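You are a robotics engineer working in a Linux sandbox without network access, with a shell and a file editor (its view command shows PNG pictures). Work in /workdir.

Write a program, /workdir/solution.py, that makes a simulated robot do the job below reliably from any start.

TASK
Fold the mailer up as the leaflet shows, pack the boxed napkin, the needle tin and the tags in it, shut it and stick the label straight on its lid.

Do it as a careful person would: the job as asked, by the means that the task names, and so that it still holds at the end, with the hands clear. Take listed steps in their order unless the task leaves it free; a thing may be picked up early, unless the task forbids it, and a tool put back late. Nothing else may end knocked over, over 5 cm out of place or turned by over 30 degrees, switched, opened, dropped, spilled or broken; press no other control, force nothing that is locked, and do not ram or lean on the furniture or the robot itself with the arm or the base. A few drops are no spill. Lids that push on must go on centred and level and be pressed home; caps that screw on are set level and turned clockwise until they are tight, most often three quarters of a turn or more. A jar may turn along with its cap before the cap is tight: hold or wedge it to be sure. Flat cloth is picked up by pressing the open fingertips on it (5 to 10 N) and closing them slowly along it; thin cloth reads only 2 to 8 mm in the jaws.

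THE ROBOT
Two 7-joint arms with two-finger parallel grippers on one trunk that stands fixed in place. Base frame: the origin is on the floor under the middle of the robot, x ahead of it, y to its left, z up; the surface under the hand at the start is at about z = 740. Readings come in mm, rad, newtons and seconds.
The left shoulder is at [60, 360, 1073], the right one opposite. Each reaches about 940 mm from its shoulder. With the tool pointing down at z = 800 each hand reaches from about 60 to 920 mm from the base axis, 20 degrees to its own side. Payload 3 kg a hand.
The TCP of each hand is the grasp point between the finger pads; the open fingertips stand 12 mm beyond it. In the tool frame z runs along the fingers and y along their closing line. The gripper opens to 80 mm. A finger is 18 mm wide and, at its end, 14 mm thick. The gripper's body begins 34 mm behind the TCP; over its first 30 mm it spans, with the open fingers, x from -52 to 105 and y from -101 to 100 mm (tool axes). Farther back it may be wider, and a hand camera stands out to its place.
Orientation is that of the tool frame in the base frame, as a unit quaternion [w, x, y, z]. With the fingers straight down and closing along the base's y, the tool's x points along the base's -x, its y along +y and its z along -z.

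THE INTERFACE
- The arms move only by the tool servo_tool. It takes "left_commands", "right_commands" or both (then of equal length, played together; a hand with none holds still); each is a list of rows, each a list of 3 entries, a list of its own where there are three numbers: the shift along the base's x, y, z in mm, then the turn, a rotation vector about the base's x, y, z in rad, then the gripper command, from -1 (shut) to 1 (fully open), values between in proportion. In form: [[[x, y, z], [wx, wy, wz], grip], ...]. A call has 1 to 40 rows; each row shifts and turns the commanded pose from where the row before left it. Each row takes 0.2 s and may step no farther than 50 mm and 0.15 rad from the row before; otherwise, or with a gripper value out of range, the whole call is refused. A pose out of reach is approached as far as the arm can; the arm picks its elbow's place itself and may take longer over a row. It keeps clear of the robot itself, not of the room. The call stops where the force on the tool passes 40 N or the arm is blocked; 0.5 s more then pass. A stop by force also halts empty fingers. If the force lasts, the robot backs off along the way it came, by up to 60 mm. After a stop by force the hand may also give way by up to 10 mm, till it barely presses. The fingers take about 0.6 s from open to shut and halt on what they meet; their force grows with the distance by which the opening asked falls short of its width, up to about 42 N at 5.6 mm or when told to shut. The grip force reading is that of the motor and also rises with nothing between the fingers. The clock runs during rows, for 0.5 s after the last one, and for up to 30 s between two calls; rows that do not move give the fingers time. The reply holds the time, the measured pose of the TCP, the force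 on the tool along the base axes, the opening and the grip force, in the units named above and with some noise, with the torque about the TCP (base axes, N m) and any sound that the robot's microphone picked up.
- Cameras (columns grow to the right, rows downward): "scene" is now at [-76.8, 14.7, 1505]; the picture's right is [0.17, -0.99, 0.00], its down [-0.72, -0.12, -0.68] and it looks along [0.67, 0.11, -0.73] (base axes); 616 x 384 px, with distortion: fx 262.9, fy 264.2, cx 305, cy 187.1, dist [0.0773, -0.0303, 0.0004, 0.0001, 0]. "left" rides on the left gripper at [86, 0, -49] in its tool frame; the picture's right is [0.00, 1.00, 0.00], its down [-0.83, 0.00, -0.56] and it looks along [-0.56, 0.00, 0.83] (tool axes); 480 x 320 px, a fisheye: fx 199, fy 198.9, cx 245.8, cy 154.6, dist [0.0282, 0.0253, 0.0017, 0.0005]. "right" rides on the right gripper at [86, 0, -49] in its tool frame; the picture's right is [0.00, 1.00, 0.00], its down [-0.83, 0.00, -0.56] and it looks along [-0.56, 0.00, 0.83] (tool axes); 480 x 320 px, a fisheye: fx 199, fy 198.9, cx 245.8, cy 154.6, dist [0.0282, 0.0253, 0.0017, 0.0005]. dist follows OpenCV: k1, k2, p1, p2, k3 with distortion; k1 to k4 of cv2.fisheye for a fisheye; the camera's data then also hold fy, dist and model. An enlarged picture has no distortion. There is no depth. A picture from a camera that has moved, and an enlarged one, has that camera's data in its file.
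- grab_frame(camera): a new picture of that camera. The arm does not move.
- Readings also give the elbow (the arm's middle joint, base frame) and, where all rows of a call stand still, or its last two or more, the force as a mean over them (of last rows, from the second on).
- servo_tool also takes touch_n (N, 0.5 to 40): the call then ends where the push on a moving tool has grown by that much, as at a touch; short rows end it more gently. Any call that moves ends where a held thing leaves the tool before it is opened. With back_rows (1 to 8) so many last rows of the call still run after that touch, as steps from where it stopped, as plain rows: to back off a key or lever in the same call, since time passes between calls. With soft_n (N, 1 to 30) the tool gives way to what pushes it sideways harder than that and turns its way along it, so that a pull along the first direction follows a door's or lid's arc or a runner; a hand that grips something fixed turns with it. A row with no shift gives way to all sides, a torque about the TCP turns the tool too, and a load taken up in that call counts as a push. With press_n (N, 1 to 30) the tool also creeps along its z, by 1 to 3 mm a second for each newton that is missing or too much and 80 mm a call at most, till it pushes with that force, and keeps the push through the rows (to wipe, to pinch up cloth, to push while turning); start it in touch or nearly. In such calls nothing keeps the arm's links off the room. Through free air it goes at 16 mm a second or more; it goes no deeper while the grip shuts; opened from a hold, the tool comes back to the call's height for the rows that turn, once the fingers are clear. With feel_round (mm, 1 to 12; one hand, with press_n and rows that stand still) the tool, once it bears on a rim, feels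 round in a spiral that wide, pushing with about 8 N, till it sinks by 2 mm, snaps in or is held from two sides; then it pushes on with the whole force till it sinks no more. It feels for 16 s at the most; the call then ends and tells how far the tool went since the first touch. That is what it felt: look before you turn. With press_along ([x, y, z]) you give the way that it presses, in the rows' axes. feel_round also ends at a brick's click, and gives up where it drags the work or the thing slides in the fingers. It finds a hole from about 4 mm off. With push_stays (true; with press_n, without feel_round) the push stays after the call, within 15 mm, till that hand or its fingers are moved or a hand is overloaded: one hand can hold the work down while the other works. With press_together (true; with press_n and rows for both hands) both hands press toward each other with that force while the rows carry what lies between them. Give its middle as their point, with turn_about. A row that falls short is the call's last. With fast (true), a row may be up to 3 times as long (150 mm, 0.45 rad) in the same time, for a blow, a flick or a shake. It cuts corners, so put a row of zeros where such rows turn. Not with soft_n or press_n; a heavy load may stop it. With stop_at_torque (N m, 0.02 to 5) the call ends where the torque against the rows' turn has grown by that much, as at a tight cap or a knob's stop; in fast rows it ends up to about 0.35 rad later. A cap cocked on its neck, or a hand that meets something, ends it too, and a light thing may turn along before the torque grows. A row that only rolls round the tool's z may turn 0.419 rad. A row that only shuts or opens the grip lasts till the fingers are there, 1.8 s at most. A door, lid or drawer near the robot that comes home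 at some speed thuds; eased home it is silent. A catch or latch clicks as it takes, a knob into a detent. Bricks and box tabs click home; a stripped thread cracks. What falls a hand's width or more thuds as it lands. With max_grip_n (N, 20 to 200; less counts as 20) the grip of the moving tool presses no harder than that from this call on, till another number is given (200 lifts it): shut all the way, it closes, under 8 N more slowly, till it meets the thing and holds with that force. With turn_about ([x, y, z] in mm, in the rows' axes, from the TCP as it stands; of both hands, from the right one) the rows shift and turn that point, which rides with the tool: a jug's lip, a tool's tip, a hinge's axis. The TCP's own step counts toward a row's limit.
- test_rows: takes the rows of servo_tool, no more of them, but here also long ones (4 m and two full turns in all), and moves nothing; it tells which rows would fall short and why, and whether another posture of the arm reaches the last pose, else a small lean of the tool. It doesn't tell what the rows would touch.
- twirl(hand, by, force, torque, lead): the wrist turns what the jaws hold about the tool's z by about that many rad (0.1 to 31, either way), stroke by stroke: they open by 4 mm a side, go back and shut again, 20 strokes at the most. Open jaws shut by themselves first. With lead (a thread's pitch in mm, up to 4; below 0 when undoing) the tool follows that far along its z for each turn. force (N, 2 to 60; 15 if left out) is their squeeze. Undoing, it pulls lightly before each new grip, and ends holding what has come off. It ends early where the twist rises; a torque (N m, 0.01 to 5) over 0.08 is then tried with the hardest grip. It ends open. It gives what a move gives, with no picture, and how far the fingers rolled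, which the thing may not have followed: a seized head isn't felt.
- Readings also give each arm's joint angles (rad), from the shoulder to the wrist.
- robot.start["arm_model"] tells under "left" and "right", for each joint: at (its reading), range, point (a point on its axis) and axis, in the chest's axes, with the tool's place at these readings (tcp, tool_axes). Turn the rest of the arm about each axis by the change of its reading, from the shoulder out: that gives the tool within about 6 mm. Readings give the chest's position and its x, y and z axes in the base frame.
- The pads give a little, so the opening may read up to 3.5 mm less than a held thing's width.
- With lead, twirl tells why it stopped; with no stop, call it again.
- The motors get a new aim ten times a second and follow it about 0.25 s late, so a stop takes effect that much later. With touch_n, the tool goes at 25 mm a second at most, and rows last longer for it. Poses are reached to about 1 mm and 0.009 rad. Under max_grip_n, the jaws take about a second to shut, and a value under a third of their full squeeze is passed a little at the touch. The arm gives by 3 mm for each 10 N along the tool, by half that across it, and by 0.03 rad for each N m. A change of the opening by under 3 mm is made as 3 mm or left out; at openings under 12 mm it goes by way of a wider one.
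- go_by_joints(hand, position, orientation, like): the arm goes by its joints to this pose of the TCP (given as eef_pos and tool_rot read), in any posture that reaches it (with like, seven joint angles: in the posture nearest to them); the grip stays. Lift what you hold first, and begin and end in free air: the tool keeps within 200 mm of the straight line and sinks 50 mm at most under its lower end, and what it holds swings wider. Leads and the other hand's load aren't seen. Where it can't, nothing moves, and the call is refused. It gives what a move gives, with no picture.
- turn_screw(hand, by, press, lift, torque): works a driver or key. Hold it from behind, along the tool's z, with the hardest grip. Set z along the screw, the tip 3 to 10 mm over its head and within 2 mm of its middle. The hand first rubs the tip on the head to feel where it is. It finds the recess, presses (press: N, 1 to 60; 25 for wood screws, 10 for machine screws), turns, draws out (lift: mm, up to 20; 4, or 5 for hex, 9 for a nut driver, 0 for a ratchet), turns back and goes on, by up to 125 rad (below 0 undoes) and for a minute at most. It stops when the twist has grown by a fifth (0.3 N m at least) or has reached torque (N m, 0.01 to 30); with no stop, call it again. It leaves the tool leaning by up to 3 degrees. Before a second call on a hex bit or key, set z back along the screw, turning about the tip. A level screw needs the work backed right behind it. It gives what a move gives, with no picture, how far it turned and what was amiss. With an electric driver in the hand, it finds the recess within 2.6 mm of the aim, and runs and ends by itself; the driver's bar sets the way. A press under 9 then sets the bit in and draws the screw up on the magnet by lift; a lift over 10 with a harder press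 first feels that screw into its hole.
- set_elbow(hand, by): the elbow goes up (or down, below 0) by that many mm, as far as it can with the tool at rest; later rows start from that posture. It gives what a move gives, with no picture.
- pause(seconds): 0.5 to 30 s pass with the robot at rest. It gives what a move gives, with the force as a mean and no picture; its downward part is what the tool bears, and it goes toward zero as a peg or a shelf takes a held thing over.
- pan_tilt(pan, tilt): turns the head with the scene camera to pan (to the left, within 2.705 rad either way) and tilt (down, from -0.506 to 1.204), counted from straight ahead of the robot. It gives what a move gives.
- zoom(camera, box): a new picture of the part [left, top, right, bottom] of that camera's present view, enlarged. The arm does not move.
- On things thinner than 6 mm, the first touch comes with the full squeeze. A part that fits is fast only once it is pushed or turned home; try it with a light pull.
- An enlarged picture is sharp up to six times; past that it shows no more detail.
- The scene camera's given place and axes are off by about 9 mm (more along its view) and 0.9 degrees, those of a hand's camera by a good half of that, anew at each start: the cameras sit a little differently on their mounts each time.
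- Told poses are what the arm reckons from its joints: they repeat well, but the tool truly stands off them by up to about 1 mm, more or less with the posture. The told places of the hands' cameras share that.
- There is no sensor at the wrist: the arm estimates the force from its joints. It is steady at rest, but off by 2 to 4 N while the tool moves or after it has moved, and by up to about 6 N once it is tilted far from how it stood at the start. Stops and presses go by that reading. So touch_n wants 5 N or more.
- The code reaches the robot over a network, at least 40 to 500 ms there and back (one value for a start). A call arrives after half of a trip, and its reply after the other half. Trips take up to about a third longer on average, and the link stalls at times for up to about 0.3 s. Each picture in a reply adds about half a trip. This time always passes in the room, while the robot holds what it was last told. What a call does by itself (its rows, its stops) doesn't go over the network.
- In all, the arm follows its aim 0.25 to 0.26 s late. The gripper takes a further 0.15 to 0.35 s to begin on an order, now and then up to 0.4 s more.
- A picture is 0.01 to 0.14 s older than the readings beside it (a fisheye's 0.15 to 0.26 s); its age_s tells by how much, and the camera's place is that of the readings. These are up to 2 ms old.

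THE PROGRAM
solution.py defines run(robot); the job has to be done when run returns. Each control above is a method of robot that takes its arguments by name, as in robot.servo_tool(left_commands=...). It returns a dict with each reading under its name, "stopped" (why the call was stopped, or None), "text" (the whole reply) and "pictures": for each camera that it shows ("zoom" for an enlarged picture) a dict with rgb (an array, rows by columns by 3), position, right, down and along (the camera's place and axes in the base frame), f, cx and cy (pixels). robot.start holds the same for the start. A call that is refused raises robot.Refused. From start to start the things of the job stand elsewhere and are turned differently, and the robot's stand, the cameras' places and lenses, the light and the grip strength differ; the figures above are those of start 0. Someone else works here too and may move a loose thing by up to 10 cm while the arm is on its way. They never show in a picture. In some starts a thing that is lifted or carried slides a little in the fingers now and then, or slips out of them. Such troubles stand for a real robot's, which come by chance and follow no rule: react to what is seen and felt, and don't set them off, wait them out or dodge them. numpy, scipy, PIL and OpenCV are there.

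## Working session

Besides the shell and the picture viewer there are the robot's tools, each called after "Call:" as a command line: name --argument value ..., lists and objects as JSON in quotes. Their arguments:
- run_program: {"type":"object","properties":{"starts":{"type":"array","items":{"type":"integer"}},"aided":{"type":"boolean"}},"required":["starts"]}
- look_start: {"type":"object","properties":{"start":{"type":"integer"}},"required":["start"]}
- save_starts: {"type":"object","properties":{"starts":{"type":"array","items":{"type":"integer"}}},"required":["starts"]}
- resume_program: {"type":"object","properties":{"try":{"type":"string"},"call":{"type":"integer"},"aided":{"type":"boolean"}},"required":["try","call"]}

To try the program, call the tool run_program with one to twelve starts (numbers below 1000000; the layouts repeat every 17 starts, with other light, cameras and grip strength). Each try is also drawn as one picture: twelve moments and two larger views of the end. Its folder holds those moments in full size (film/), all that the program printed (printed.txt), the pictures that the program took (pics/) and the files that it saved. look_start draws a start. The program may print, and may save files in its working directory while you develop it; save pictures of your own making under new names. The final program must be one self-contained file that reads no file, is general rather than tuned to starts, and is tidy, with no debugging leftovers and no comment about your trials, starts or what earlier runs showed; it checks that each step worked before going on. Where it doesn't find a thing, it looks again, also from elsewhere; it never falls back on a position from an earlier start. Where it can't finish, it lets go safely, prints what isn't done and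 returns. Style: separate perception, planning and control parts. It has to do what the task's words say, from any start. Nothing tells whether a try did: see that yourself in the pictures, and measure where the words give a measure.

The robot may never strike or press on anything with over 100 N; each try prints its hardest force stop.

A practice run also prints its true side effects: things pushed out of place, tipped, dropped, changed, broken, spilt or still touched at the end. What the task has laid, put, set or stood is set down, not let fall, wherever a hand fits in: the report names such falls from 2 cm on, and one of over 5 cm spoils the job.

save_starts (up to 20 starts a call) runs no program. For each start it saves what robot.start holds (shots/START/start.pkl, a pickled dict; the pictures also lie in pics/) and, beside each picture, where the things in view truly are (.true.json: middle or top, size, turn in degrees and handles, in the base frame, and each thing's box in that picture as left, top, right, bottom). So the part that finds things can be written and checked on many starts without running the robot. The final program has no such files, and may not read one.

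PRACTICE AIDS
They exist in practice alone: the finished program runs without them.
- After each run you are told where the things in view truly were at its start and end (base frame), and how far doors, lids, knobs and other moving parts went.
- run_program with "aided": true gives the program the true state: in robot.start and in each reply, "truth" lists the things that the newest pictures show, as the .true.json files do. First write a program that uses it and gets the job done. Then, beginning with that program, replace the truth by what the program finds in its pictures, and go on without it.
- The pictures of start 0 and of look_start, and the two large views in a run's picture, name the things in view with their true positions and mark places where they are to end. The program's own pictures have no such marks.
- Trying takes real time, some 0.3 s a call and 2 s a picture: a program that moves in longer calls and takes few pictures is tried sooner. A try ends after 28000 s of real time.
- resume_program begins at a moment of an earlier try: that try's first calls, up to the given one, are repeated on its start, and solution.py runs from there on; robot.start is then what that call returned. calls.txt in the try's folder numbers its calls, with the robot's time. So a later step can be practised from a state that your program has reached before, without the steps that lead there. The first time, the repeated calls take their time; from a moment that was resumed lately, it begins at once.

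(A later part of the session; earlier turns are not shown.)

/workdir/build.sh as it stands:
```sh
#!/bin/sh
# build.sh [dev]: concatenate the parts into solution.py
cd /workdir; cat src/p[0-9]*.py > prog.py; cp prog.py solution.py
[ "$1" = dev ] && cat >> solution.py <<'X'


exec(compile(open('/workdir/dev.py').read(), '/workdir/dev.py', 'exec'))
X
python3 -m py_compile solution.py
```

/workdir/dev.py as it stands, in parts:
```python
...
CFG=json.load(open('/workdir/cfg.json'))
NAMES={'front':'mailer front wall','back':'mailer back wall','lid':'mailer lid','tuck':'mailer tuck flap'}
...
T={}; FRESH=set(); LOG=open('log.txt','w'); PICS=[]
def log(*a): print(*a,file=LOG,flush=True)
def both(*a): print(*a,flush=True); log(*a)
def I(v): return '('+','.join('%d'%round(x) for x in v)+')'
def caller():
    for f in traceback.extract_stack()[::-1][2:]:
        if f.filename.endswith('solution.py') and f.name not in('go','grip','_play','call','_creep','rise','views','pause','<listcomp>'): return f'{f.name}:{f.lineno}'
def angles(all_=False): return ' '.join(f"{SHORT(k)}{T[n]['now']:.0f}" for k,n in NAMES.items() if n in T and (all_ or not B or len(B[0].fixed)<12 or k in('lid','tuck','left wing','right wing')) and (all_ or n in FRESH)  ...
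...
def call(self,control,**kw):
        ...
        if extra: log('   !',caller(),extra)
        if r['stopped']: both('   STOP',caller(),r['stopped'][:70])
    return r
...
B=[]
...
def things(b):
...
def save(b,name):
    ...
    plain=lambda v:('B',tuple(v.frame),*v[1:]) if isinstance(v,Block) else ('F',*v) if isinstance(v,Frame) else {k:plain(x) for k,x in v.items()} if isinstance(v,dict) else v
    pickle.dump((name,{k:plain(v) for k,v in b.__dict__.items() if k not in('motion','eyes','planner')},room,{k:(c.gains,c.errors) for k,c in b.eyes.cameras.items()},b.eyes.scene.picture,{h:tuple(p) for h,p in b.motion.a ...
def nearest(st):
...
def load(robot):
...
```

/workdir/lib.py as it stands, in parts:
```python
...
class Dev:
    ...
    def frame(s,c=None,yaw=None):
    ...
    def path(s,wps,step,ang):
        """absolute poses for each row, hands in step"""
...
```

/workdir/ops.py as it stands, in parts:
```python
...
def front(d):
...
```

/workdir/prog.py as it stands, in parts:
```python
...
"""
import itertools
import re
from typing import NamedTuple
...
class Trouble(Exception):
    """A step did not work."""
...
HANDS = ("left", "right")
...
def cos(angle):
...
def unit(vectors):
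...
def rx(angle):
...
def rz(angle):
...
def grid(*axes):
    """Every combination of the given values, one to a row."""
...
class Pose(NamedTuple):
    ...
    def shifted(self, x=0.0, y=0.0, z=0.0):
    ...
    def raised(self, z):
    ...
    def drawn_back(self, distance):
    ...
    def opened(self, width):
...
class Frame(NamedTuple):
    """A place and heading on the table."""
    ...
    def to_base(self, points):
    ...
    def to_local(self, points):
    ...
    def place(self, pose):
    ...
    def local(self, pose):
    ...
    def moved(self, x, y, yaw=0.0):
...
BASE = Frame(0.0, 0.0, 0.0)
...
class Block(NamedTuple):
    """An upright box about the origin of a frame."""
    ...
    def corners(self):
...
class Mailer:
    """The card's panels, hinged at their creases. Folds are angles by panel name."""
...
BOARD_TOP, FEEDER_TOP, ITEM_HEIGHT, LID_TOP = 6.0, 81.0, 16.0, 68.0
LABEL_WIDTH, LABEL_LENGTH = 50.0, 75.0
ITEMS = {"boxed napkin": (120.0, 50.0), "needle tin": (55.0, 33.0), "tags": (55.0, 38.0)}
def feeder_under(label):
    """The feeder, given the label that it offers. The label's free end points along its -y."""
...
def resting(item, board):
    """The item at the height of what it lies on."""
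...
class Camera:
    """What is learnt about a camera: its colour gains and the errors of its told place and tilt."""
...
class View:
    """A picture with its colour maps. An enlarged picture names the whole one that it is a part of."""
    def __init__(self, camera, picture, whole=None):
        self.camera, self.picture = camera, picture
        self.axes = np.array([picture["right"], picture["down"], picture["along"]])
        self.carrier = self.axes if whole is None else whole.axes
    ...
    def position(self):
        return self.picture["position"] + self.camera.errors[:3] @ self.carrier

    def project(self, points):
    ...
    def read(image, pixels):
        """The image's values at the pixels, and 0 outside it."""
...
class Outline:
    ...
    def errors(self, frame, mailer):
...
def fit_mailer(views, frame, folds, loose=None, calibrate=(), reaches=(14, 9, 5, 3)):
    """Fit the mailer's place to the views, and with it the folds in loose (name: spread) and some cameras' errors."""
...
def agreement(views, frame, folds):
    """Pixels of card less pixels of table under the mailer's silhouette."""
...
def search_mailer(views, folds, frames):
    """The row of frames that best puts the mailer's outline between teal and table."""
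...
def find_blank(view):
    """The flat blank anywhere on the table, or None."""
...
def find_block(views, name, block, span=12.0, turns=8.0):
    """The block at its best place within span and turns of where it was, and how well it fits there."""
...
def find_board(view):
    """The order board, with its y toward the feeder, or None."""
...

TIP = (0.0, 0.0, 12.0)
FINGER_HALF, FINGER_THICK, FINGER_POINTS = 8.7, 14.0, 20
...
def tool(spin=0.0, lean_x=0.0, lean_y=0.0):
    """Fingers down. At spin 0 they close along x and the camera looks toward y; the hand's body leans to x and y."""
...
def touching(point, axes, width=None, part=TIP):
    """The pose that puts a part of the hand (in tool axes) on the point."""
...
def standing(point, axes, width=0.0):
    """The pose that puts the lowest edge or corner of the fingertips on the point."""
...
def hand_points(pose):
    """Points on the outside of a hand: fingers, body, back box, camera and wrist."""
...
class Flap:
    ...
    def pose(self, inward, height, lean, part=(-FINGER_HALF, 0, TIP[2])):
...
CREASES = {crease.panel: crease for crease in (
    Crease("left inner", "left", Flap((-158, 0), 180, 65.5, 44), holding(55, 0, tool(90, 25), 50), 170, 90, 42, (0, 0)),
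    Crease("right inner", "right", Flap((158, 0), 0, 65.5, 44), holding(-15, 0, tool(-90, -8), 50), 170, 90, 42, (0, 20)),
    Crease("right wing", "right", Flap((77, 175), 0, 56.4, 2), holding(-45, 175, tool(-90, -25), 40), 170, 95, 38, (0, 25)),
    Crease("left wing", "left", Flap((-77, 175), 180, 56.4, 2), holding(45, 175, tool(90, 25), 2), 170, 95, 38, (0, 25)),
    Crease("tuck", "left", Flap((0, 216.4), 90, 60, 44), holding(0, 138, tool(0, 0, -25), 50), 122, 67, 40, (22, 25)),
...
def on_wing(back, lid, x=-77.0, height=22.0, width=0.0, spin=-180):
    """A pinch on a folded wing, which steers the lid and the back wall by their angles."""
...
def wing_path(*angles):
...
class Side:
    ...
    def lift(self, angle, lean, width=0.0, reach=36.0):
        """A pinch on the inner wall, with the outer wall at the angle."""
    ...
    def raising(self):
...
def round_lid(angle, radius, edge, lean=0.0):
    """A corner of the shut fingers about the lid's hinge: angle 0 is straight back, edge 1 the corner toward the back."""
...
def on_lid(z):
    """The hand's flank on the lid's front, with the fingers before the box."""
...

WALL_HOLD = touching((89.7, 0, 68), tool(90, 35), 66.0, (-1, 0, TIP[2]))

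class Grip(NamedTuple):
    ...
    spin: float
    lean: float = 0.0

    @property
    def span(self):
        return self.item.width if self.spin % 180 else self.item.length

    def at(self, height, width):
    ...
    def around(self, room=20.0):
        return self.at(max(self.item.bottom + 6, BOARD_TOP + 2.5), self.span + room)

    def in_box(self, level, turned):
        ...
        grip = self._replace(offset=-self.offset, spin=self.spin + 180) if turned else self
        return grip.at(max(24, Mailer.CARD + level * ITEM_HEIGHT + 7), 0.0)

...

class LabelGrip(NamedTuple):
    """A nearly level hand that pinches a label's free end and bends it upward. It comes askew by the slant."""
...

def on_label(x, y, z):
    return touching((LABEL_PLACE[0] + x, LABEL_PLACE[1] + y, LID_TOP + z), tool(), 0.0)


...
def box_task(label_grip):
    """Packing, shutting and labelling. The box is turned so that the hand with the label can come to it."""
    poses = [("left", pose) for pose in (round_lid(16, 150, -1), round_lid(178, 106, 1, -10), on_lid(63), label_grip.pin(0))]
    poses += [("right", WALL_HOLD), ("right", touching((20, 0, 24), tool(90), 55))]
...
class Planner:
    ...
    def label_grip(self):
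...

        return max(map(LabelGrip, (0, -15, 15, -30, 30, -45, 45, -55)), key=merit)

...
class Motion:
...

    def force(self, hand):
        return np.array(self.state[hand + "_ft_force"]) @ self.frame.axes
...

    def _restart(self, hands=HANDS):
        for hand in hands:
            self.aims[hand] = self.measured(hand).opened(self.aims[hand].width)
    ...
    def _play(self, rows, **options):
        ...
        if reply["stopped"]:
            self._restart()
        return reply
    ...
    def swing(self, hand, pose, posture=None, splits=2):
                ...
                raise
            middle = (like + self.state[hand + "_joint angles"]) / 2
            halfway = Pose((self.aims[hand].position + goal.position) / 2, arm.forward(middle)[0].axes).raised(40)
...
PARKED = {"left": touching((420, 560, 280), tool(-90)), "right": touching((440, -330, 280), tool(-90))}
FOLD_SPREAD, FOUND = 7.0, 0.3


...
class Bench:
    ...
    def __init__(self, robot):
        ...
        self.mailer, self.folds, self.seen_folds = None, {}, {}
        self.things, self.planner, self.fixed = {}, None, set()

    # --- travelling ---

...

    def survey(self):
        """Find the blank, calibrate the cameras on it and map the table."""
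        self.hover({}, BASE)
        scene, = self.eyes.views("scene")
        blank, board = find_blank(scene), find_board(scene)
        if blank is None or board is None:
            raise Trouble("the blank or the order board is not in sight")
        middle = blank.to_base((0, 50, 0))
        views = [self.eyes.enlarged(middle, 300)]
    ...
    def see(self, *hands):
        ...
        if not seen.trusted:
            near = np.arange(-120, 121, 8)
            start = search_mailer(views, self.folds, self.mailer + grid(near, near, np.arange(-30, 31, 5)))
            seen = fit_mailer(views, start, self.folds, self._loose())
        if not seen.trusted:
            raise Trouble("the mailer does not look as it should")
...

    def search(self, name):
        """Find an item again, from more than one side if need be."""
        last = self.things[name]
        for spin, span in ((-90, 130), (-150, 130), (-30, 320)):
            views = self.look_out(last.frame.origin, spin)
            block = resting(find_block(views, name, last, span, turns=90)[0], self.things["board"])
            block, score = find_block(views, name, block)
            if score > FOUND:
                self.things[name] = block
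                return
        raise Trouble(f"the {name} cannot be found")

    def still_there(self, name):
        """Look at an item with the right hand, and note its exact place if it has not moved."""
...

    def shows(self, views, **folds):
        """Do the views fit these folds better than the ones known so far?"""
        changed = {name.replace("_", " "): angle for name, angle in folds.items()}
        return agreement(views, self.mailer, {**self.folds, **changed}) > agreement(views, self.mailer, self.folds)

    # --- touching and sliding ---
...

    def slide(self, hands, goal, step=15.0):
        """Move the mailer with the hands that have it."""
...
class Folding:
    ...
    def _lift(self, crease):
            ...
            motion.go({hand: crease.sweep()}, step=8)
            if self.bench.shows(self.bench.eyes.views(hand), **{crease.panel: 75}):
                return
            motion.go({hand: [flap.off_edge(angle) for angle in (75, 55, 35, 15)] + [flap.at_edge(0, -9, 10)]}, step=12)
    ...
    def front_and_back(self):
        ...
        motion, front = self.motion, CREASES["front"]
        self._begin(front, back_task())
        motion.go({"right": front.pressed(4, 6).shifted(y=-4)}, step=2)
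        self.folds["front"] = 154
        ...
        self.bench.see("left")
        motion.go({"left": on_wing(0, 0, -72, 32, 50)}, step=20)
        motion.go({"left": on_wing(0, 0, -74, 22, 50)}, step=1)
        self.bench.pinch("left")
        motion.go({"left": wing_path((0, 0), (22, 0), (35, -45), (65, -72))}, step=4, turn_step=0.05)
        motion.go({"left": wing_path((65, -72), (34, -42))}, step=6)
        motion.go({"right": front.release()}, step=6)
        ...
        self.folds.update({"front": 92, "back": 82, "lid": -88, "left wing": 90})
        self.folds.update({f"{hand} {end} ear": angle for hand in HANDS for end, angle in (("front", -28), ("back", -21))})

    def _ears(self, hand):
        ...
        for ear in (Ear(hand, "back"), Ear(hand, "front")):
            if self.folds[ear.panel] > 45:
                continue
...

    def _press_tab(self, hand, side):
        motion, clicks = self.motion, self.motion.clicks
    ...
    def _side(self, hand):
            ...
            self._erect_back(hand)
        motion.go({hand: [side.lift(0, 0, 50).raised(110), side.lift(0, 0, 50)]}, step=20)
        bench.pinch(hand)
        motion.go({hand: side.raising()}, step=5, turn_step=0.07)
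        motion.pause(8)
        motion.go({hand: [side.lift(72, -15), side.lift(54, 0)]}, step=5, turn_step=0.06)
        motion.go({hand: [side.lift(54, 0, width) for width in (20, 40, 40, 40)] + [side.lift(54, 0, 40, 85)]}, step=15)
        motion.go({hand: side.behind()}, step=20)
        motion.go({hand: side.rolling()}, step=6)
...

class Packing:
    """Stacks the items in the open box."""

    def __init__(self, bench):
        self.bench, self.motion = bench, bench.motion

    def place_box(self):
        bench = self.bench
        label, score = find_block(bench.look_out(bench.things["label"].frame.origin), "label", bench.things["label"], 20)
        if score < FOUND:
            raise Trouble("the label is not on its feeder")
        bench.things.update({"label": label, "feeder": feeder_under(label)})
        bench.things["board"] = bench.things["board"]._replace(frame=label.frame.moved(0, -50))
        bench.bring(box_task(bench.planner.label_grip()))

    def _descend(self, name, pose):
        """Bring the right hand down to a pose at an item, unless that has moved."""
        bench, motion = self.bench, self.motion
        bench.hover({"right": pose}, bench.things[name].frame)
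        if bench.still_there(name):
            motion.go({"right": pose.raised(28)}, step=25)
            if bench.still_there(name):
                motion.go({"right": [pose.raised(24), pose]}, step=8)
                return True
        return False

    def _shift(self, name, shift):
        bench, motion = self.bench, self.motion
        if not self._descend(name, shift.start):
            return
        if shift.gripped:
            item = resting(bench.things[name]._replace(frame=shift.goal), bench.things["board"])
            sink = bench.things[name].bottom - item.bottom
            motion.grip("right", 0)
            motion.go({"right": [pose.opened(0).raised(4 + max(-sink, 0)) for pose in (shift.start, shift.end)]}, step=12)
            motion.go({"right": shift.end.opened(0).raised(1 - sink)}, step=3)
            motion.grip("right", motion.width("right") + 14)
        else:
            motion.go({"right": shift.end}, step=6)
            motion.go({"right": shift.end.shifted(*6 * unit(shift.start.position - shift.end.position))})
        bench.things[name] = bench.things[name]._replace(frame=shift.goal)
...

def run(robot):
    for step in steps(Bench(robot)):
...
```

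View /workdir/view/s.png

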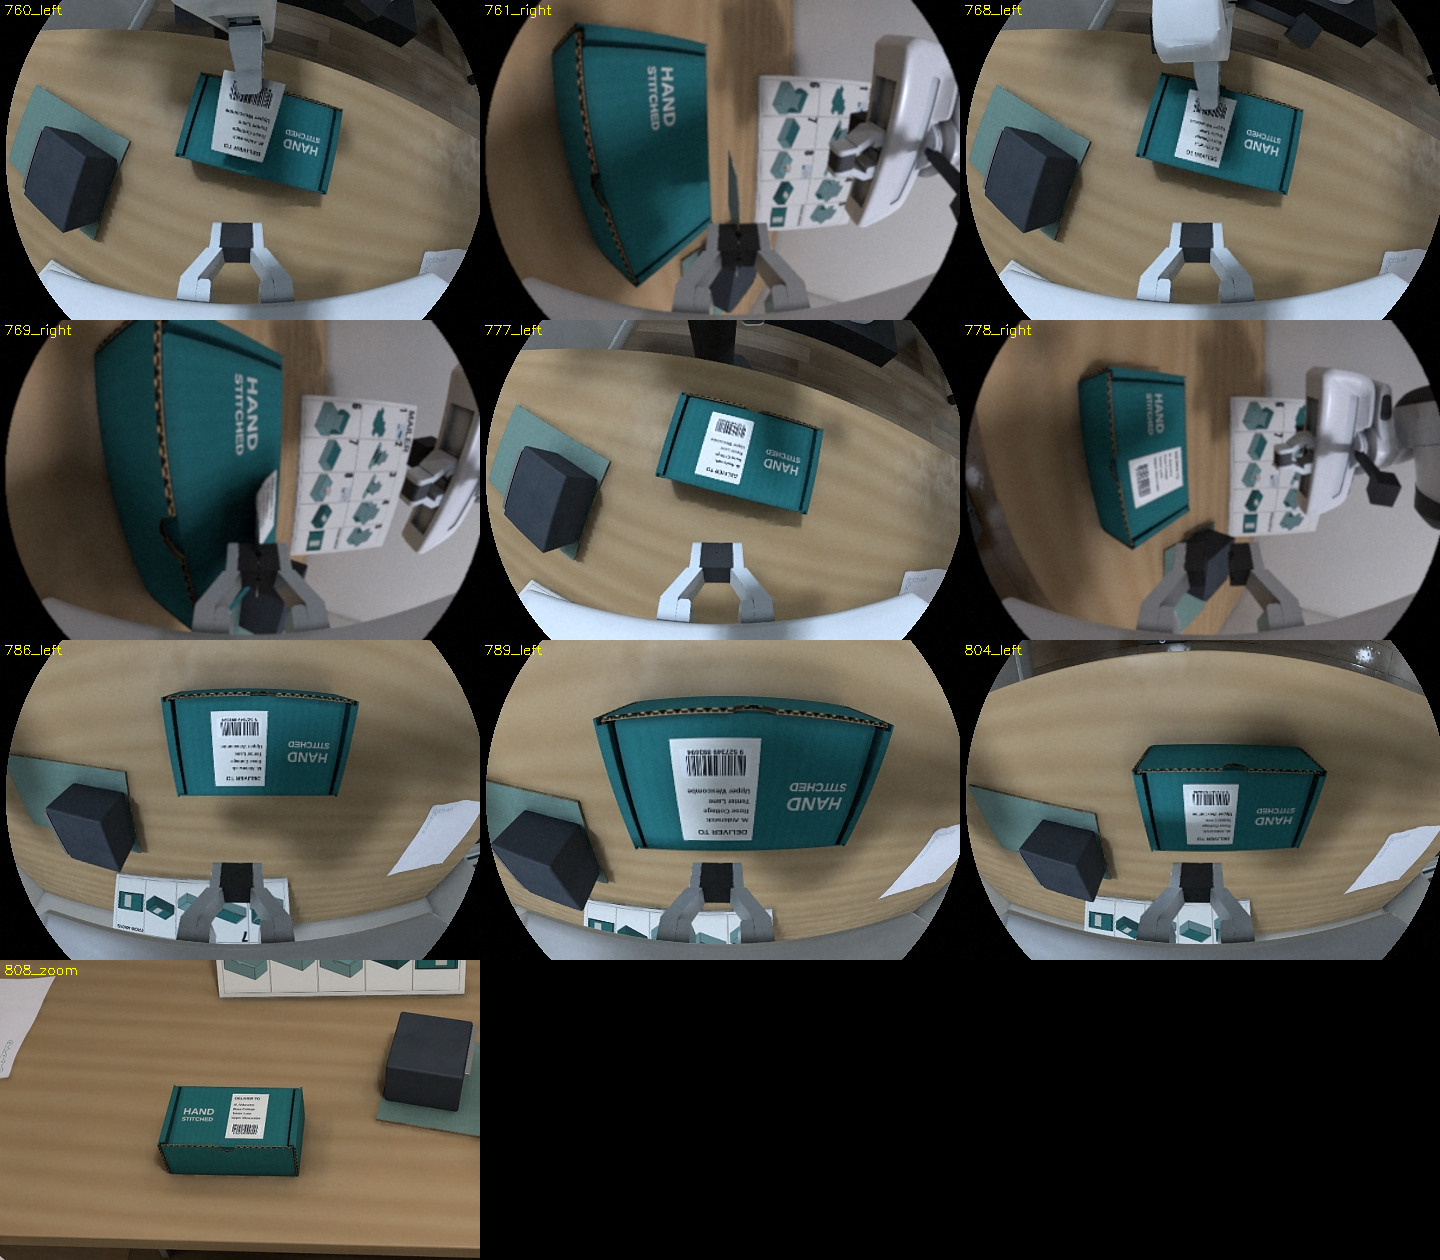

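```bash
cd /workdir && python3 - <<'E'
def edit(f,*pairs):
    s=open(f).read()
    for a,b in pairs:
        assert s.count(a)==1,(f,a,s.count(a))
        s=s.replace(a,b)
    open(f,'w').write(s)
edit('src/p1_geometry.py',("import itertools\n","import copy\nimport itertools\n"))
edit('src/p2_perception.py',
("""        self.camera, self.picture = camera, picture
""","""        self.camera, self.picture, self.place = camera, picture, np.array(picture["position"])
"""),
("""        return self.picture["position"] + self.camera.errors[:3] @ self.carrier
""","""        return self.place + self.camera.errors[:3] @ self.carrier

    def onto(self, origin, axes):
        \"\"\"The same picture, as if the plane with this origin and these axes were the table.\"\"\"
        view = copy.copy(self)
        view.place = (self.place - origin) @ axes + BASE.origin
        view.axes, view.carrier = self.axes @ axes, self.carrier @ axes
        return view
"""))
s=open('src/p4_moves.py').read()
a=s.index("class LabelGrip"); b=s.index("def on_label")
s=s[:a]+'''LABEL_PLACE = np.array([20.0, 1.5, LID_TOP])
LABEL_WATCH = touching(LABEL_PLACE + (0, 105, 175), tool(90, -30, 15), 0.0, CAMERA)


class LabelGrip(NamedTuple):
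    """A nearly level hand that pinches a label's free end and bends it upward.

    The hand comes askew by the slant, and the middle of its pads is at x and y on the label.
    """

    slant: float
    x: float
    y: float = -30.0

    @property
    def slope(self):
        return np.interp(abs(self.slant), (0, 25, 45, 60), (30, 33, 40, 46))

    @property
    def hang(self):
        return self.slope + 7 * cos(self.slope)

    def _at(self, point, width):
        axes = max((rx(-self.slope) @ rz(self.slant) @ tool(spin, 0, -90) for spin in (90, -90)),
                   key=lambda axes: axes[2, 0])
        return touching(point + np.array([self.x, 0, 0]), axes, width, (0, 0, 5))

    def at_feeder(self, y, z, width=0.0):
        return self._at((0, self.y + y, FEEDER_TOP + z), width)

    def taking(self):
        return [self.at_feeder(*way) for way in ((-40, 130, 36), (-35, 4, 36), (0, 3, 36), (10, 130))]

    def _round_far_edge(self, angle, chord):
        return LABEL_PLACE + (0, LABEL_LENGTH / 2 - 1, 0) + rx(-angle) @ (0, chord * (self.y - LABEL_LENGTH / 2), 0)

    def held(self, height):
        """The pose with the label's far edge at the height over its place."""
        return self._at(self._round_far_edge(self.hang, 1.0), 0.0).raised(height)

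    def held_plane(self, height):
        """The middle and the axes of the label in that pose."""
        axes = rx(-self.hang)
        return self._round_far_edge(self.hang, 1.0) + (0, 0, height) - self.y * axes[:, 1], axes

    def landing(self):
        """The pads circle the far edge, so that the label settles on the lid from there."""
        return [self._at(self._round_far_edge(angle, chord), 0.0)
                for angle, chord in zip(np.linspace(self.hang, 19, 5), np.linspace(1, 0.95, 5))]

    def loosed(self, width, back=0.0):
        """The last pose of the landing, with the upper finger raised."""
        return self.landing()[-1].opened(width).shifted(*rx(-self.slope) @ (0, 0, width / 2) - (0, back, 0))

    def laying(self):
        return [self.held(110), self.landing()[-1], self.loosed(12, 55)]

    def slipped(self, label):
        """The grip, given the frame in which the label shows in its plane."""
        x, y, _ = label.to_local(BASE.to_base((self.x, self.y, 0)))
        return LabelGrip(self.slant - label.yaw, x, y)

    def pin(self, z):
        """The other hand's fingertips on the label's far end."""
        return standing(LABEL_PLACE + (0, 28, z), rz(self.slant) @ tool(0, 0, 38))


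'''+s[b:]
s=s.replace("touching((LABEL_PLACE[0] + x, LABEL_PLACE[1] + y, LID_TOP + z), tool(), 0.0)","touching(LABEL_PLACE + (x, y, z), tool(), 0.0)")
open('src/p4_moves.py','w').write(s)
edit('src/p3_planning.py',("TIP = (0.0, 0.0, 12.0)","TIP, CAMERA = (0.0, 0.0, 12.0), (86.0, 0.0, -49.0)"))
edit('src/p5_planner.py',("""        return max(map(LabelGrip, (0, -15, 15, -30, 30, -45, 45, -55)), key=merit)""","""        return max((LabelGrip(slant, slant / 4.5) for slant in (0, -15, 15, -30, 30, -45, 45, -55)), key=merit)"""))
E
./build.sh dev; cat > /tmp/t9.py <<'E'
import sys; sys.path.insert(0,'/workdir')
from prog import *
import pickle
np.set_printoptions(precision=2, suppress=True, linewidth=200)
P,C=pickle.load(open('/workdir/runs/087_start15/pics.pkl','rb'))
cams={}
for k,(g,e) in C.items(): c=Camera.__new__(Camera); c.gains,c.errors=g,e; cams[k]=c
v=View(cams['left'],P[0][2]['left']); T={t['name']:t for t in P[0][3]}; print(T['label'])
M=Frame(498.6,201.3,-89.9); g=LabelGrip(15,15/4.5)
o,a=g.held_plane(30); print(o,g.held(30).position+g.held(30).axes@(0,0,5),M.to_local(T['label']['centre']))
w=v.onto(M.to_base(o),M.axes@a)
b,s=find_block([w],'label',Block(BASE,50,75,0,0),12,15); print(b.frame,s,g.slipped(b.frame))
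for k in (4,6,7,8):
    v=View(cams['left'],P[k][2]['left']); T={t['name']:t for t in P[k][3]}
    b,s=find_block([v],'label',Block(M.moved(20,1.5),50,75,LID_TOP-1.5,LID_TOP-1.5),15,15); print(M.to_local(b.frame.origin),b.frame.yaw,s,M.to_local(T['label']['centre']))
E
python3 /tmp/t9.py
```

```text
{'name': 'label', 'centre': [506.0, 181.0, 859.0], 'size': [50.0, 75.0, 0.0], 'yaw': -90.0, 'tilt': 36, 'foot_top_z': [838.0, 881.0]}
[ 20.     8.35 120.96] [ 23.33 -15.37 139.32] [ 20.31   7.36 119.  ]
Frame(x=np.float64(0.0), y=np.float64(-1.2), yaw=np.float64(0.0)) 0.8287811 LabelGrip(slant=np.float64(15.0), x=np.float64(3.3333333333333335), y=np.float64(-28.8))
[21.26  2.1   0.  ] -89.9 0.9912542 [22.31  3.36 66.  ]
[20.9   2.16  0.  ] -89.5562253229215 0.9784961 [22.31  3.36 66.  ]
[21.14  1.26  0.  ] -89.36907080202043 0.90395623 [22.31  3.36 66.  ]
[21.74  1.56  0.  ] -89.38433798438227 0.851332 [22.31  4.36 66.  ]
```

```bash
cd /workdir && python3 - <<'E'
def edit(f,*pairs):
    s=open(f).read()
    for a,b in pairs:
        assert s.count(a)==1,(f,a,s.count(a))
        s=s.replace(a,b)
    open(f,'w').write(s)
edit('src/p6_control.py',
("""    def _restart(self, hands=HANDS):
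""","""    def restart(self, hands=HANDS):
        \"\"\"After a stop, the rows go on from where the hands are.\"\"\"
"""),
("""    def force(self, hand):""","""    def joints(self, hand):
        return np.array(self.state[hand + "_joint angles"])

    def force(self, hand):"""),
('self.state[hand + "_joint angles"]) / 2','self.joints(hand)) / 2'))
s=open('src/p6_control.py').read().replace("self._restart(","self.restart("); open('src/p6_control.py','w').write(s)
edit('src/p7_job.py',
("""        self.things, self.planner, self.fixed = {}, None, set()
""","""        self.things, self.planner, self.fixed = {}, None, set()
        self.source = None
"""),
("""    def survey(self):
        \"\"\"Find the blank, calibrate the cameras on it and map the table.\"\"\"
        self.hover({}, BASE)
        scene, = self.eyes.views("scene")
        blank, board = find_blank(scene), find_board(scene)
        if blank is None or board is None:
            raise Trouble("the blank or the order board is not in sight")
""","""    def _overview(self):
        \"\"\"A view of the table that shows the blank and the order board, and their places in it.\"\"\"
        self.hover({}, BASE)
        for head in (None, (0.0, 0.85), (0.3, 0.75)):
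            if head:
                self.motion.call("pan_tilt", pan=head[0], tilt=head[1])
            scene, = self.eyes.views("scene")
            blank, board = find_blank(scene), find_board(scene)
            if blank and board:
                return scene, blank, board
        raise Trouble("the blank or the order board is not in sight")

    def survey(self):
        \"\"\"Find the blank, calibrate the cameras on it and map the table.\"\"\"
        scene, blank, board = self._overview()
"""),
("""            near = np.arange(-120, 121, 8)
            start = search_mailer(views, self.folds, self.mailer + grid(near, near, np.arange(-30, 31, 5)))
            seen = fit_mailer(views, start, self.folds, self._loose())
""","""            seen = fit_mailer(views, search_mailer(views, self.folds, self.mailer + NEARBY), self.folds, self._loose())
"""),
("""FOLD_SPREAD, FOUND = 7.0, 0.3
""","""NEARBY = grid(np.arange(-120, 121, 8), np.arange(-120, 121, 8), np.arange(-30, 31, 5))
FOLD_SPREAD, FOUND = 7.0, 0.3
"""),
("""    def search(self, name):
        \"\"\"Find an item again, from more than one side if need be.\"\"\"
        last = self.things[name]
        for spin, span in ((-90, 130), (-150, 130), (-30, 320)):
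            views = self.look_out(last.frame.origin, spin)
            block = resting(find_block(views, name, last, span, turns=90)[0], self.things["board"])
            block, score = find_block(views, name, block)
            if score > FOUND:
                self.things[name] = block
                return
        raise Trouble(f"the {name} cannot be found")
""","""    def _spot(self, views, name, span):
        block = find_block(views, name, self.things[name], span, turns=90 if name in ITEMS else 45)[0]
        block, score = find_block(views, name, resting(block, self.things["board"]) if name in ITEMS else block)
        if score > FOUND:
            self.things[name] = block
        return score > FOUND

    def search(self, name):
        \"\"\"Find a thing again, from more than one side if need be, and with it the items round it.\"\"\"
        for spin, span in ((-90, 130), (-150, 130), (-30, 320)):
            views = self.look_out(self.things[name].frame.origin, spin)
            if self._spot(views, name, span):
                for other in ITEMS.keys() & self.things.keys() - {name}:
                    self._spot(views, other, 110)
                return
        raise Trouble(f"the {name} cannot be found")
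"""),
("""    def shows(self, views, **folds):
        \"\"\"Do the views fit these folds better than the ones known so far?\"\"\"
        changed = {name.replace("_", " "): angle for name, angle in folds.items()}
        return agreement(views, self.mailer, {**self.folds, **changed}) > agreement(views, self.mailer, self.folds)
""","""    def likeliest(self, views, panel, angles):
        \"\"\"The first of the panel's angles that fits the views best.\"\"\"
        return max(angles, key=lambda angle: agreement(views, self.mailer, {**self.folds, panel: angle}))

    def confirm(self, stages):
        \"\"\"Check that panels look more like the first of their stages, the folded one, than like the last.\"\"\"
        self.motion.rise(HANDS, TRAVEL_HEIGHT)
        views = self.eyes.views(*HANDS)
        for panel, angles in stages.items():
            if self.likeliest(views, panel, (angles[0], angles[-1])) != angles[0]:
                raise Trouble(f"the {panel} is not folded")

    def reassess(self, stages):
        \"\"\"After a mishap, find the mailer again, and the stages that its panels are at.\"\"\"
        self.hover({})
        views = [self.eyes.enlarged(self.mailer.to_base((0, 40, 30)), 330)]
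        self.hover({"left": touching((-90, 30, 260), tool(-90))})
        views += self.eyes.views("left")
        for _ in range(2):
            self.mailer = search_mailer(views, self.folds, self.mailer + NEARBY)
            self.mailer = fit_mailer(views, self.mailer, self.folds).frame
            for panel, angles in stages.items():
                self.folds[panel] = self.likeliest(views, panel, angles)
"""),
("""            if self.bench.shows(self.bench.eyes.views(hand), **{crease.panel: 75}):
""","""            if self.bench.likeliest(self.bench.eyes.views(hand), crease.panel, (0, 75)):
"""),
("""    def slide(self, hands, goal""","""    def withdraw(self):
        \"\"\"Let go of the card and lift the hands clear. A thing that is being carried stays in the hand.\"\"\"
        motion = self.motion
        motion.restart()
        for hand in HANDS:
            if hand_points(motion.aim(hand))[:, 2].min() < 140 and not (hand == "right" and self.source):
                squeezing = motion.aim(hand).width < motion.width(hand) - 0.8
                self.let_go(hand, motion.width(hand) + 16 * squeezing)
        motion.rise(HANDS, TRAVEL_HEIGHT, step=12)

    def pick(self):
        \"\"\"Note where the right hand has taken a thing.\"\"\"
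        self.source = self.motion.aims["right"], self.motion.joints("right")

    def put_back(self):
        \"\"\"Set what the right hand carries down where it was taken.\"\"\"
        motion, (pose, joints) = self.motion, self.source
        motion.frame, self.source = BASE, None
        motion.swing("right", BASE.local(pose).raised(150), joints)
        motion.go({"right": BASE.local(pose).raised(2)}, step=8)
        self.let_go("right", motion.width("right") + 14)

    def slide(self, hands, goal"""),
("""        self._begin(front, back_task())
""","""        if self.folds.get("back", 0) > 70:
            return
        self._begin(front, back_task())
"""),
("""        motion.go({"left": on_wing(0, 0, -72, 32, 50)}, step=20)
        motion.go({"left": on_wing(0, 0, -74, 22, 50)}, step=1)
        self.bench.pinch("left")
        motion.go({"left": wing_path((0, 0), (22, 0), (35, -45), (65, -72))}, step=4, turn_step=0.05)
""","""        start = self.folds.get("back", 0), self.folds.get("lid", 0)
        motion.go({"left": [on_wing(*start, -72, 85, 50), on_wing(*start, -72, 32, 50)]}, step=20)
        motion.go({"left": on_wing(*start, -74, 22, 50)}, step=1)
        self.bench.pinch("left")
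        motion.go({"left": wing_path(start, (22, 0), (35, -45), (65, -72))}, step=4, turn_step=0.05)
"""),
("""        self.folds.update({f"{hand} {end} ear": angle for hand in HANDS for end, angle in (("front", -28), ("back", -21))})
""","""        self.folds.update({f"{hand} {end} ear": -25 for hand in HANDS for end in ("front", "back")})
"""),
("""            if self.folds[ear.panel] > 45:""","""            if self.folds.get(ear.panel, 0) > 70:"""),
("""        motion.go({hand: [side.lift(0, 0, 50).raised(110), side.lift(0, 0, 50)]}, step=20)
        bench.pinch(hand)
        motion.go({hand: side.raising()}, step=5, turn_step=0.07)
        motion.pause(8)
        motion.go({hand: [side.lift(72, -15), side.lift(54, 0)]}, step=5, turn_step=0.06)
        motion.go({hand: [side.lift(54, 0, width) for width in (20, 40, 40, 40)] + [side.lift(54, 0, 40, 85)]}, step=15)
""","""        if self.folds.get(hand + " outer", 0) < 25:
            self._raise_wall(hand, side)
"""),
("""    def _press_tab(self""","""    def _raise_wall(self, hand, side):
        motion = self.motion
        motion.go({hand: [side.lift(0, 0, 50).raised(110), side.lift(0, 0, 50)]}, step=20)
        self.bench.pinch(hand)
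        motion.go({hand: side.raising()}, step=5, turn_step=0.07)
        motion.pause(8)
        motion.go({hand: [side.lift(72, -15), side.lift(54, 0)]}, step=5, turn_step=0.06)
        motion.go({hand: [side.lift(54, 0, width) for width in (20, 40, 40, 40)] + [side.lift(54, 0, 40, 85)]}, step=15)

    def _press_tab(self"""),
)
open('src/p8_rest.py','w').write('''

class Packing:
    """Stacks the items in the open box."""

    def __init__(self, bench):
        self.bench, self.motion = bench, bench.motion
        self.grip, self.pose, self.carried = None, None, set()

    def place_box(self):
        self.bench.find_label()
        self.bench.bring(box_task(self.bench.planner.label_grip()))

    def _descend(self, name, pose):
        """Bring the right hand down to a pose at an item, unless that has moved."""
        bench, motion = self.bench, self.motion
        bench.hover({"right": pose}, bench.things[name].frame)
        if bench.still_there(name):
            motion.go({"right": pose.raised(28)}, step=25)
            if bench.still_there(name):
                motion.go({"right": [pose.raised(24), pose]}, step=8)
                return True
        return False

    def _shift(self, name, shift):
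        bench, motion = self.bench, self.motion
        if not self._descend(name, shift.start):
            return
        if shift.gripped:
            item = resting(bench.things[name]._replace(frame=shift.goal), bench.things["board"])
            sink = bench.things[name].bottom - item.bottom
            motion.grip("right", 0)
            motion.go({"right": [pose.opened(0).raised(4 + max(-sink, 0)) for pose in (shift.start, shift.end)]},
                      step=12)
            motion.go({"right": shift.end.opened(0).raised(1 - sink)}, step=3)
            motion.grip("right", motion.width("right") + 14)
        else:
            motion.go({"right": shift.end}, step=6)
            motion.go({"right": shift.end.shifted(*6 * unit(shift.start.position - shift.end.position))})
        bench.things[name] = bench.things[name]._replace(frame=shift.goal)

    def _holding(self):
        return abs(self.motion.width("right") - self.grip.span) < 6

    def _take(self, name):
        """Grip an item, after moving it to a better spot if need be."""
        bench = self.bench
        for _ in range(7):
            bench.search(name)
            picker = Picker(bench.planner, name, bench.mailer)
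            grip, cost = picker.grip()
            shift = picker.shift() if cost > 0.8 else None
            if shift and shift.cost < cost:
                self._shift(name, shift)
            elif self._descend(name, grip.around()):
                self.motion.grip("right", 0)
                self.grip, self.pose = grip, grip.in_box(list(ITEMS).index(name), picker.turned(grip))
                if not self._holding():
                    raise Trouble(f"the fingers missed the {name}")
                bench.pick()
                self.carried.add(name)
                return
        raise Trouble(f"the {name} cannot be got at")

    def _centred(self, name):
        """The pose that sets a long item down in the middle of the box, by how it shows in the fingers."""
        bottom = self.motion.where("right")[2] - self.grip.DEPTH
        expected = Block(self.bench.mailer, *ITEMS[name], bottom, bottom + ITEM_HEIGHT)
        block, score = find_block(self.bench.eyes.views("right"), name, expected, span=25, turns=15)
        if score < FOUND or block.frame.offset(expected.frame, 60) < 6:
            return self.pose
        return block.frame.local(expected.frame.place(self.pose))

    def _set_in(self, name):
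        bench, motion, long = self.bench, self.motion, self.grip.item.length > 80
        bench.approach({"right": self.pose}, 80 - hand_points(self.pose)[:, 2].min())
        pose = self._centred(name) if long else self.pose
        motion.go({"right": [pose.raised(54), pose.raised(10)]}, step=10)
        motion.go({"right": pose}, step=3)
        motion.grip("right", self.grip.span + (4.5 if long else 8))
        bench.source = None
        if long:
            motion.grip("right", self.grip.span - 12)

    def _in_box(self, name):
        """Does the item show inside the box, on the stack or beside it?"""
        bench = self.bench
        bench.hover({"right": touching((-20, 0, TRAVEL_HEIGHT), self.pose.axes)})
        views = bench.eyes.views("right")
        bottom = Mailer.CARD + list(ITEMS).index(name) * ITEM_HEIGHT
        block, score = find_block(views, name, Block(bench.mailer, *ITEMS[name], bottom, bottom + ITEM_HEIGHT), 50, 90)
        return score > FOUND and np.all(np.abs(bench.mailer.to_local(block.corners())[:, :2]) < (86, 56))

    def _stow(self, name):
        bench = self.bench
        if bench.source and not self._holding():
            bench.source = None
        if not bench.source and name in self.carried and self._in_box(name):
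            del bench.things[name]
            return
        if not bench.source:
            self._take(name)
        try:
            self._set_in(name)
        finally:
            below = Frame(*self.motion.measured("right").position[:2], 0.0)
            bench.things[name] = bench.things[name]._replace(frame=below)
        if not self._in_box(name):
            raise Trouble(f"the {name} does not show in the box")
        del bench.things[name]

    def napkin(self):
        self._stow("boxed napkin")

    def needle_tin(self):
        self._stow("needle tin")

    def tags(self):
        self._stow("tags")


class Finishing:
    """Shuts the box and labels it."""

    def __init__(self, bench):
        self.bench, self.motion, self.grip = bench, bench.motion, None

    def lid(self):
        """Fold the lid over once, to tire its crease, and then steer the tuck flap in behind the front wall."""
        bench, motion = self.bench, self.motion
        bench.bring(box_task(bench.planner.label_grip()))
        bench.approach({"left": LID_LIFTING[0], "right": WALL_HOLD}, 10)
        bench.bear_down("right", WALL_HOLD)
        motion.go({"left": LID_LIFTING}, step=4)
        motion.go({"left": LID_FOLDING}, step=9)
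        motion.go({"left": LID_RETURN}, step=12)
        motion.go({"left": LID_TUCKING}, step=3)
        motion.go({"left": [on_lid(112), on_lid(72)]}, step=3)
        motion.go({"left": on_lid(63)}, step=1)
        motion.pause(3)
        motion.go({"left": on_lid(83)}, step=2)
        motion.rise(["left"], 110, step=10)
        bench.folds.update({"lid": 90, "left wing": 90, "right wing": 90})
        bench.hover({"left": touching((-190, 0, TRAVEL_HEIGHT), tool(-90))})
        if bench.likeliest(bench.eyes.views("left"), "lid", (90, 65, 40, 10, -88)) != 90:
            raise Trouble("the lid has not stayed shut")
        bench.folds["tuck"] = 90
        bench.fixed.update(("lid", "tuck", "left wing", "right wing"))
        bench.see("left")

    def _swing(self, poses):
        """Take the right hand to the first pose, in a posture from which it can reach them all."""
        posture, _ = self.bench.planner.posture("right", [self.motion.frame.place(pose) for pose in poses])
        if posture is None:
            raise Trouble("the arm cannot hold the label that way")
        self.motion.swing("right", poses[0], posture)

    def _take_label(self):
        bench, motion = self.bench, self.motion
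        bench.find_label()
        grip, label = bench.planner.label_grip(), bench.things["label"].frame
        bench.hover({"right": touching((0, 0, TRAVEL_HEIGHT), tool(-90 - label.yaw), 36)}, label)
        if not bench.still_there("label"):
            raise Trouble("the label has moved")
        motion.rise(["right"], 220)
        self._swing(grip.taking())
        motion.go({"right": grip.taking()[:2]}, step=20)
        motion.go({"right": grip.taking()[2]}, step=5)
        motion.go({"right": [grip.at_feeder(0, 6, width) for width in (30, 24, 18, 12, 6, 0, 0, 0, 0)]})
        motion.go({"right": grip.at_feeder(4, 25)}, step=3)
        bench.pick()
        motion.go({"right": [grip.at_feeder(10, 50), grip.at_feeder(10, 70)]}, step=5)
        motion.go({"right": grip.taking()[3]}, step=15)
        self.grip = grip

    def _line_up(self):
        """Hold the label over its place, and see with the left hand how it sits in the fingers."""
        bench, motion = self.bench, self.motion
        motion.frame = bench.mailer
        motion.rise(["right"], 160)
        self._swing(self.grip.laying())
        motion.go({"right": self.grip.held(20)}, step=15)
        motion.swing("left", LABEL_WATCH)
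        for _ in range(3):
            offset = bench.see(*HANDS)
            motion.go({"right": self.grip.held(20), "left": LABEL_WATCH}, step=10)
            if offset < 8:
                break
        middle, axes = self.grip.held_plane(20)
        view = bench.eyes.views("left")[0].onto(bench.mailer.to_base(middle), bench.mailer.axes @ axes)
        label, score = find_block([view], "label", Block(BASE, LABEL_WIDTH, LABEL_LENGTH, 0, 0), span=15, turns=25)
        if score < FOUND:
            bench.source = None
            raise Trouble("the label is not in the fingers")
        if abs(label.frame.yaw) > 1.5 or np.hypot(*label.frame[:2]) > 4:
            self.grip = self.grip.slipped(label.frame)

    def lay_label(self):
        bench, motion = self.bench, self.motion
        if not bench.source:
            self._take_label()
        self._line_up()
        grip = self.grip
        waiting = grip.pin(20).drawn_back(90)
        motion.swing("left", waiting)
        motion.go({"right": [grip.held(20), *grip.landing()]}, step=3)
        motion.go({"left": grip.pin(8)}, step=15)
        motion.go({"left": grip.pin(-4)}, step=1.5)
        motion.go({"right": [grip.loosed(width) for width in (6, 12, 12, 12)]})
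        bench.source = None
        motion.go({"right": grip.loosed(12, 33)}, step=2)
        motion.go({"left": [grip.pin(10), waiting]}, step=10)
        motion.go({"right": grip.loosed(12, 55).raised(90)}, step=10)

    def _see_label(self):
        """Where the label lies on the lid."""
        expected = Block(self.bench.mailer.moved(*LABEL_PLACE[:2]), LABEL_WIDTH, LABEL_LENGTH, LID_TOP - 2, LID_TOP - 2)
        label, score = find_block(self.bench.eyes.views("left"), "label", expected, span=30, turns=30)
        if score < FOUND:
            raise Trouble("the label does not show on the lid")
        return label.frame

    def press_label(self):
        bench, motion = self.bench, self.motion
        bench.approach({"left": touching(LABEL_PLACE + (0, 28, 0), tool(), 0.0)}, 35)
        motion.frame = self._see_label()
        motion.go({"left": dabs()[0]}, step=10)
        motion.go({"left": dabs()}, step=2)
        motion.rise(["left"], 130)
        if abs(self._see_label().yaw - bench.mailer.yaw) > 5:
            print("The label is not straight.")
''')
edit('src/p4_moves.py',
("""WALL_HOLD = touching""","""LID_LIFTING = [round_lid(angle, radius, -1) for angle, radius in ((16, 150), (18, 125), (23, 106))]
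LID_FOLDING = [round_lid(angle, np.interp(angle, (23, 90, 140), (106, 104, 103)), np.interp(angle, (75, 125), (-1, 1)))
               for angle in np.linspace(23, 160, 22)[1:]]
LID_RETURN = [round_lid(angle, 105, 1) for angle in (150, 135, 120, 105)] + [round_lid(105, 150, 1)]
LID_TUCKING = [round_lid(angle, radius, 1, lean) for angle, radius, lean in (
    (112, 150, 0), (116, 120, 0), (122, 100, 0), (128, 90, 0), (140, 90, 0), (150, 90, 0), (160, 90, -5),
    (170, 90, -10), (177, 91, -10), (178, 106, -6))]
WALL_HOLD = touching"""),
("""def on_label(x, y, z):
    return touching(LABEL_PLACE + (x, y, z), tool(), 0.0)
""","""def dabs():
    \"\"\"Presses all over the label, in its own frame. The lid gives a little toward its front.\"\"\"
    return [touching((x, y, LID_TOP + z), tool(), 0.0) for y in (30, 15, 0, -15, -30) for x in (-12, 12)
            for z in (3, y / 25 - 6, y / 25 - 6, y / 25 - 6, 3)]
"""),
("""    lean: float = 0.0

    @property
    def span""","""    lean: float = 0.0

    DEPTH = 6.0

    @property
    def span"""),
("max(self.item.bottom + 6, BOARD_TOP + 2.5)","max(self.item.bottom + self.DEPTH, BOARD_TOP + 2.5)"),
("level * ITEM_HEIGHT + 7)","level * ITEM_HEIGHT + self.DEPTH + 1)"),
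("(round_lid(16, 150, -1), round_lid(178, 106, 1, -10), on_lid(63), label_grip.pin(0))","(LID_LIFTING[0], LID_TUCKING[-2], on_lid(63), label_grip.pin(0))"),
)
edit('src/p7_job.py',
("""    def still_there(self, name):""","""    def find_label(self):
        self.search("label")
        label = self.things["label"]
        self.things["feeder"] = feeder_under(label)
        self.things["board"] = self.things["board"]._replace(frame=label.frame.moved(0, -50))

    def still_there(self, name):"""))
open('src/p9_run.py','w').write('''

class Step(NamedTuple):
    """A step of the job, and for each panel that it folds the stages from folded to not folded."""

    name: str
    action: object
    stages: dict = {}


def steps(bench):
    folding, packing, finishing = Folding(bench), Packing(bench), Finishing(bench)

    def flaps(*panels):
        return {panel: (CREASES[panel].rest, 40, 0) for panel in panels}

    def ears(hand):
        return {f"{hand} {end} ear": (92, 35, -25) for end in ("front", "back")}

    def side(hand):
        return {hand + " outer": (89.5, 70, 50, 0), hand + " top": (89.5, 45, 0)}

    return [
        Step("find the things", bench.survey),
        Step("crease the left inner wall", folding.left_inner_wall, flaps("left inner")),
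        Step("crease the right inner wall", folding.right_inner_wall, flaps("right inner")),
        Step("fold the lid's wings", folding.wings, flaps("right wing", "left wing")),
        Step("fold the tuck flap", folding.tuck_flap, flaps("tuck")),
        Step("raise the front and back walls", folding.front_and_back,
             {**flaps("front"), "back": (82, 60, 40, 20, 0), "lid": (-88, -65, -45, -20, 0)}),
        Step("fold the right ears in", folding.right_ears, ears("right")),
        Step("fold the left ears in", folding.left_ears, ears("left")),
        Step("lock the left wall", folding.left_side, side("left")),
        Step("lock the right wall", folding.right_side, side("right")),
        Step("set the box ready", packing.place_box),
        Step("pack the boxed napkin", packing.napkin),
        Step("pack the needle tin", packing.needle_tin),
        Step("pack the tags", packing.tags),
        Step("shut the lid", finishing.lid, {"lid": (90, 65, 40, 10, -30, -88)}),
        Step("lay the label on the lid", finishing.lay_label),
        Step("press the label on", finishing.press_label)]


def perform(bench, step, attempts=4):
    """Do a step and check it. After a mishap, get clear, look again and repeat it. Tells whether it is done."""
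    for attempt in range(attempts):
        try:
            if attempt:
                bench.withdraw()
            if attempt and step.stages:
                bench.reassess(step.stages)
            step.action()
            if step.stages:
                bench.confirm(step.stages)
            return True
        except Trouble as trouble:
            print(f"Trying to {step.name}: {trouble}.")
    return False


def leave(bench):
    """End with empty hands, clear of everything."""
    for _ in range(3):
        try:
            bench.withdraw()
            if bench.source:
                bench.put_back()
            bench.hover({}, BASE)
            return
        except Trouble as trouble:
            print(f"Trying to get the hands clear: {trouble}.")


def run(robot):
    bench = Bench(robot)
    remaining = steps(bench)
    while remaining and perform(bench, remaining[0]):
        remaining.pop(0)
    leave(bench)
    print("Not done: " + "; ".join(step.name for step in remaining) + "." if remaining else "The job is done.")
''')
s=open('dev.py').read()
a=s.index("def run(robot):")
s=s[:a]+'''_T=Trouble.__init__
def tinit(self,*a):
    _T(self,*a); log('  TROUBLE',a,[f'{f.name}:{f.lineno}' for f in traceback.extract_stack()[:-1] if f.filename.endswith('solution.py')][-6:],angles(True))
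Trouble.__init__=tinit
_lk=Bench.likeliest
def lk(self,views,panel,angs):
    r=_lk(self,views,panel,angs); sc=[int(agreement(views,self.mailer,{**self.folds,panel:a})) for a in angs]
    log('  LIKE',caller(),panel,r,'true %.0f'%T.get(NAMES[panel],{}).get('now',-999),dict(zip(angs,[v-max(sc) for v in sc]))); return r
Bench.likeliest=lk
def run(robot):
    b,done=load(robot) if robot.start['time']>0 else (Bench(robot),None)
    B.append(b); S=steps(b); names=[s.action.__name__ for s in S]; t0=time.time(); line=[]
    try:
        for step in S[names.index(done)+1 if done else 0:]:
            n=step.action.__name__; log('==== begin',n)
            if not perform(b,step,CFG.get('attempts',4)): both('FAILED',n); break
            save(b,n); log('==',n,'t%.1f'%b.motion.state['time'],'r%.0f'%(time.time()-t0),I(b.mailer),angles(),things(b))
            if n==CFG.get('stop'): break
        if n!=CFG.get('stop'): leave(b)
    finally:
        if b.mailer: b.eyes.enlarged(b.mailer.to_base((0,40,30)),200); both('end r%.0f'%(time.time()-t0),angles(True),things(b))
        pickle.dump((PICS,{k:(c.gains,c.errors) for k,c in b.eyes.cameras.items()}),open('pics.pkl','wb'))
'''
s=s.replace("if r['stopped']: both('   STOP'","if r['stopped']: log('   STOP'")
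s=s.replace("if k not in('motion','eyes','planner')}","if k not in('motion','eyes','planner','source')}")
s=s.replace("'rise','views','pause','<listcomp>')","'rise','views','pause','<listcomp>','swing')")
open('dev.py','w').write(s)
E
echo '{}' > cfg.json; ./build.sh dev; python3 -m pyflakes prog.py 2>&1 | head; python3 /tmp/t8.py 0 9 14 15
```

```text
python3.13: No module named pyflakes
 0 label[ 637. -156.  101.] box[540. 200. -65.] slant-55 room0.15 put0.46 both-1.00 [-0.12  1.06  0.32  0.96  0.68  1.82  1.88] [ 1.15  0.87 -0.05  1.23 -1.08  1.53 -0.12] 2s
 9 label[ 724. -175.   76.] box[598. 200. -70.] slant-55 room0.15 put0.12 both-1.00 [ 0.34  1.17 -0.81  0.99  1.75  1.93  1.92] [ 1.43  1.26 -0.89  0.86 -0.31  1.44 -0.44] 2s
14 label[739. -62.  19.] box[549. 191. -70.] slant-55 room0.56 put0.37 both0.06 [-0.34  0.63  0.71  1.81  2.05  0.31  1.38] [ 1.41  0.99 -0.53  1.14 -0.69  1.46 -0.23] 2s
15 label[ 626. -119.  -11.] box[506. 200. -90.] slant15 room0.87 put0.85 both0.27 [ 0.05  0.37 -0.03  2.03  1.14  1.25 -0.62] [ 1.25  0.41 -0.33  1.97 -1.78  0.47 -2.27] 2s
[[-2.86 -1.73 -2.86  0.1  -2.86 -0.58 -3.65]
 [ 2.86  1.73  2.86  3.04  2.86  3.12  2.08]]
```

```bash
cd /workdir && sed -i 's/touching((-20, 0, TRAVEL_HEIGHT), self.pose.axes)/touching((0, 0, TRAVEL_HEIGHT), self.pose.axes)/' src/p8_rest.py && ./build.sh dev
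```

```text
(no output)
```

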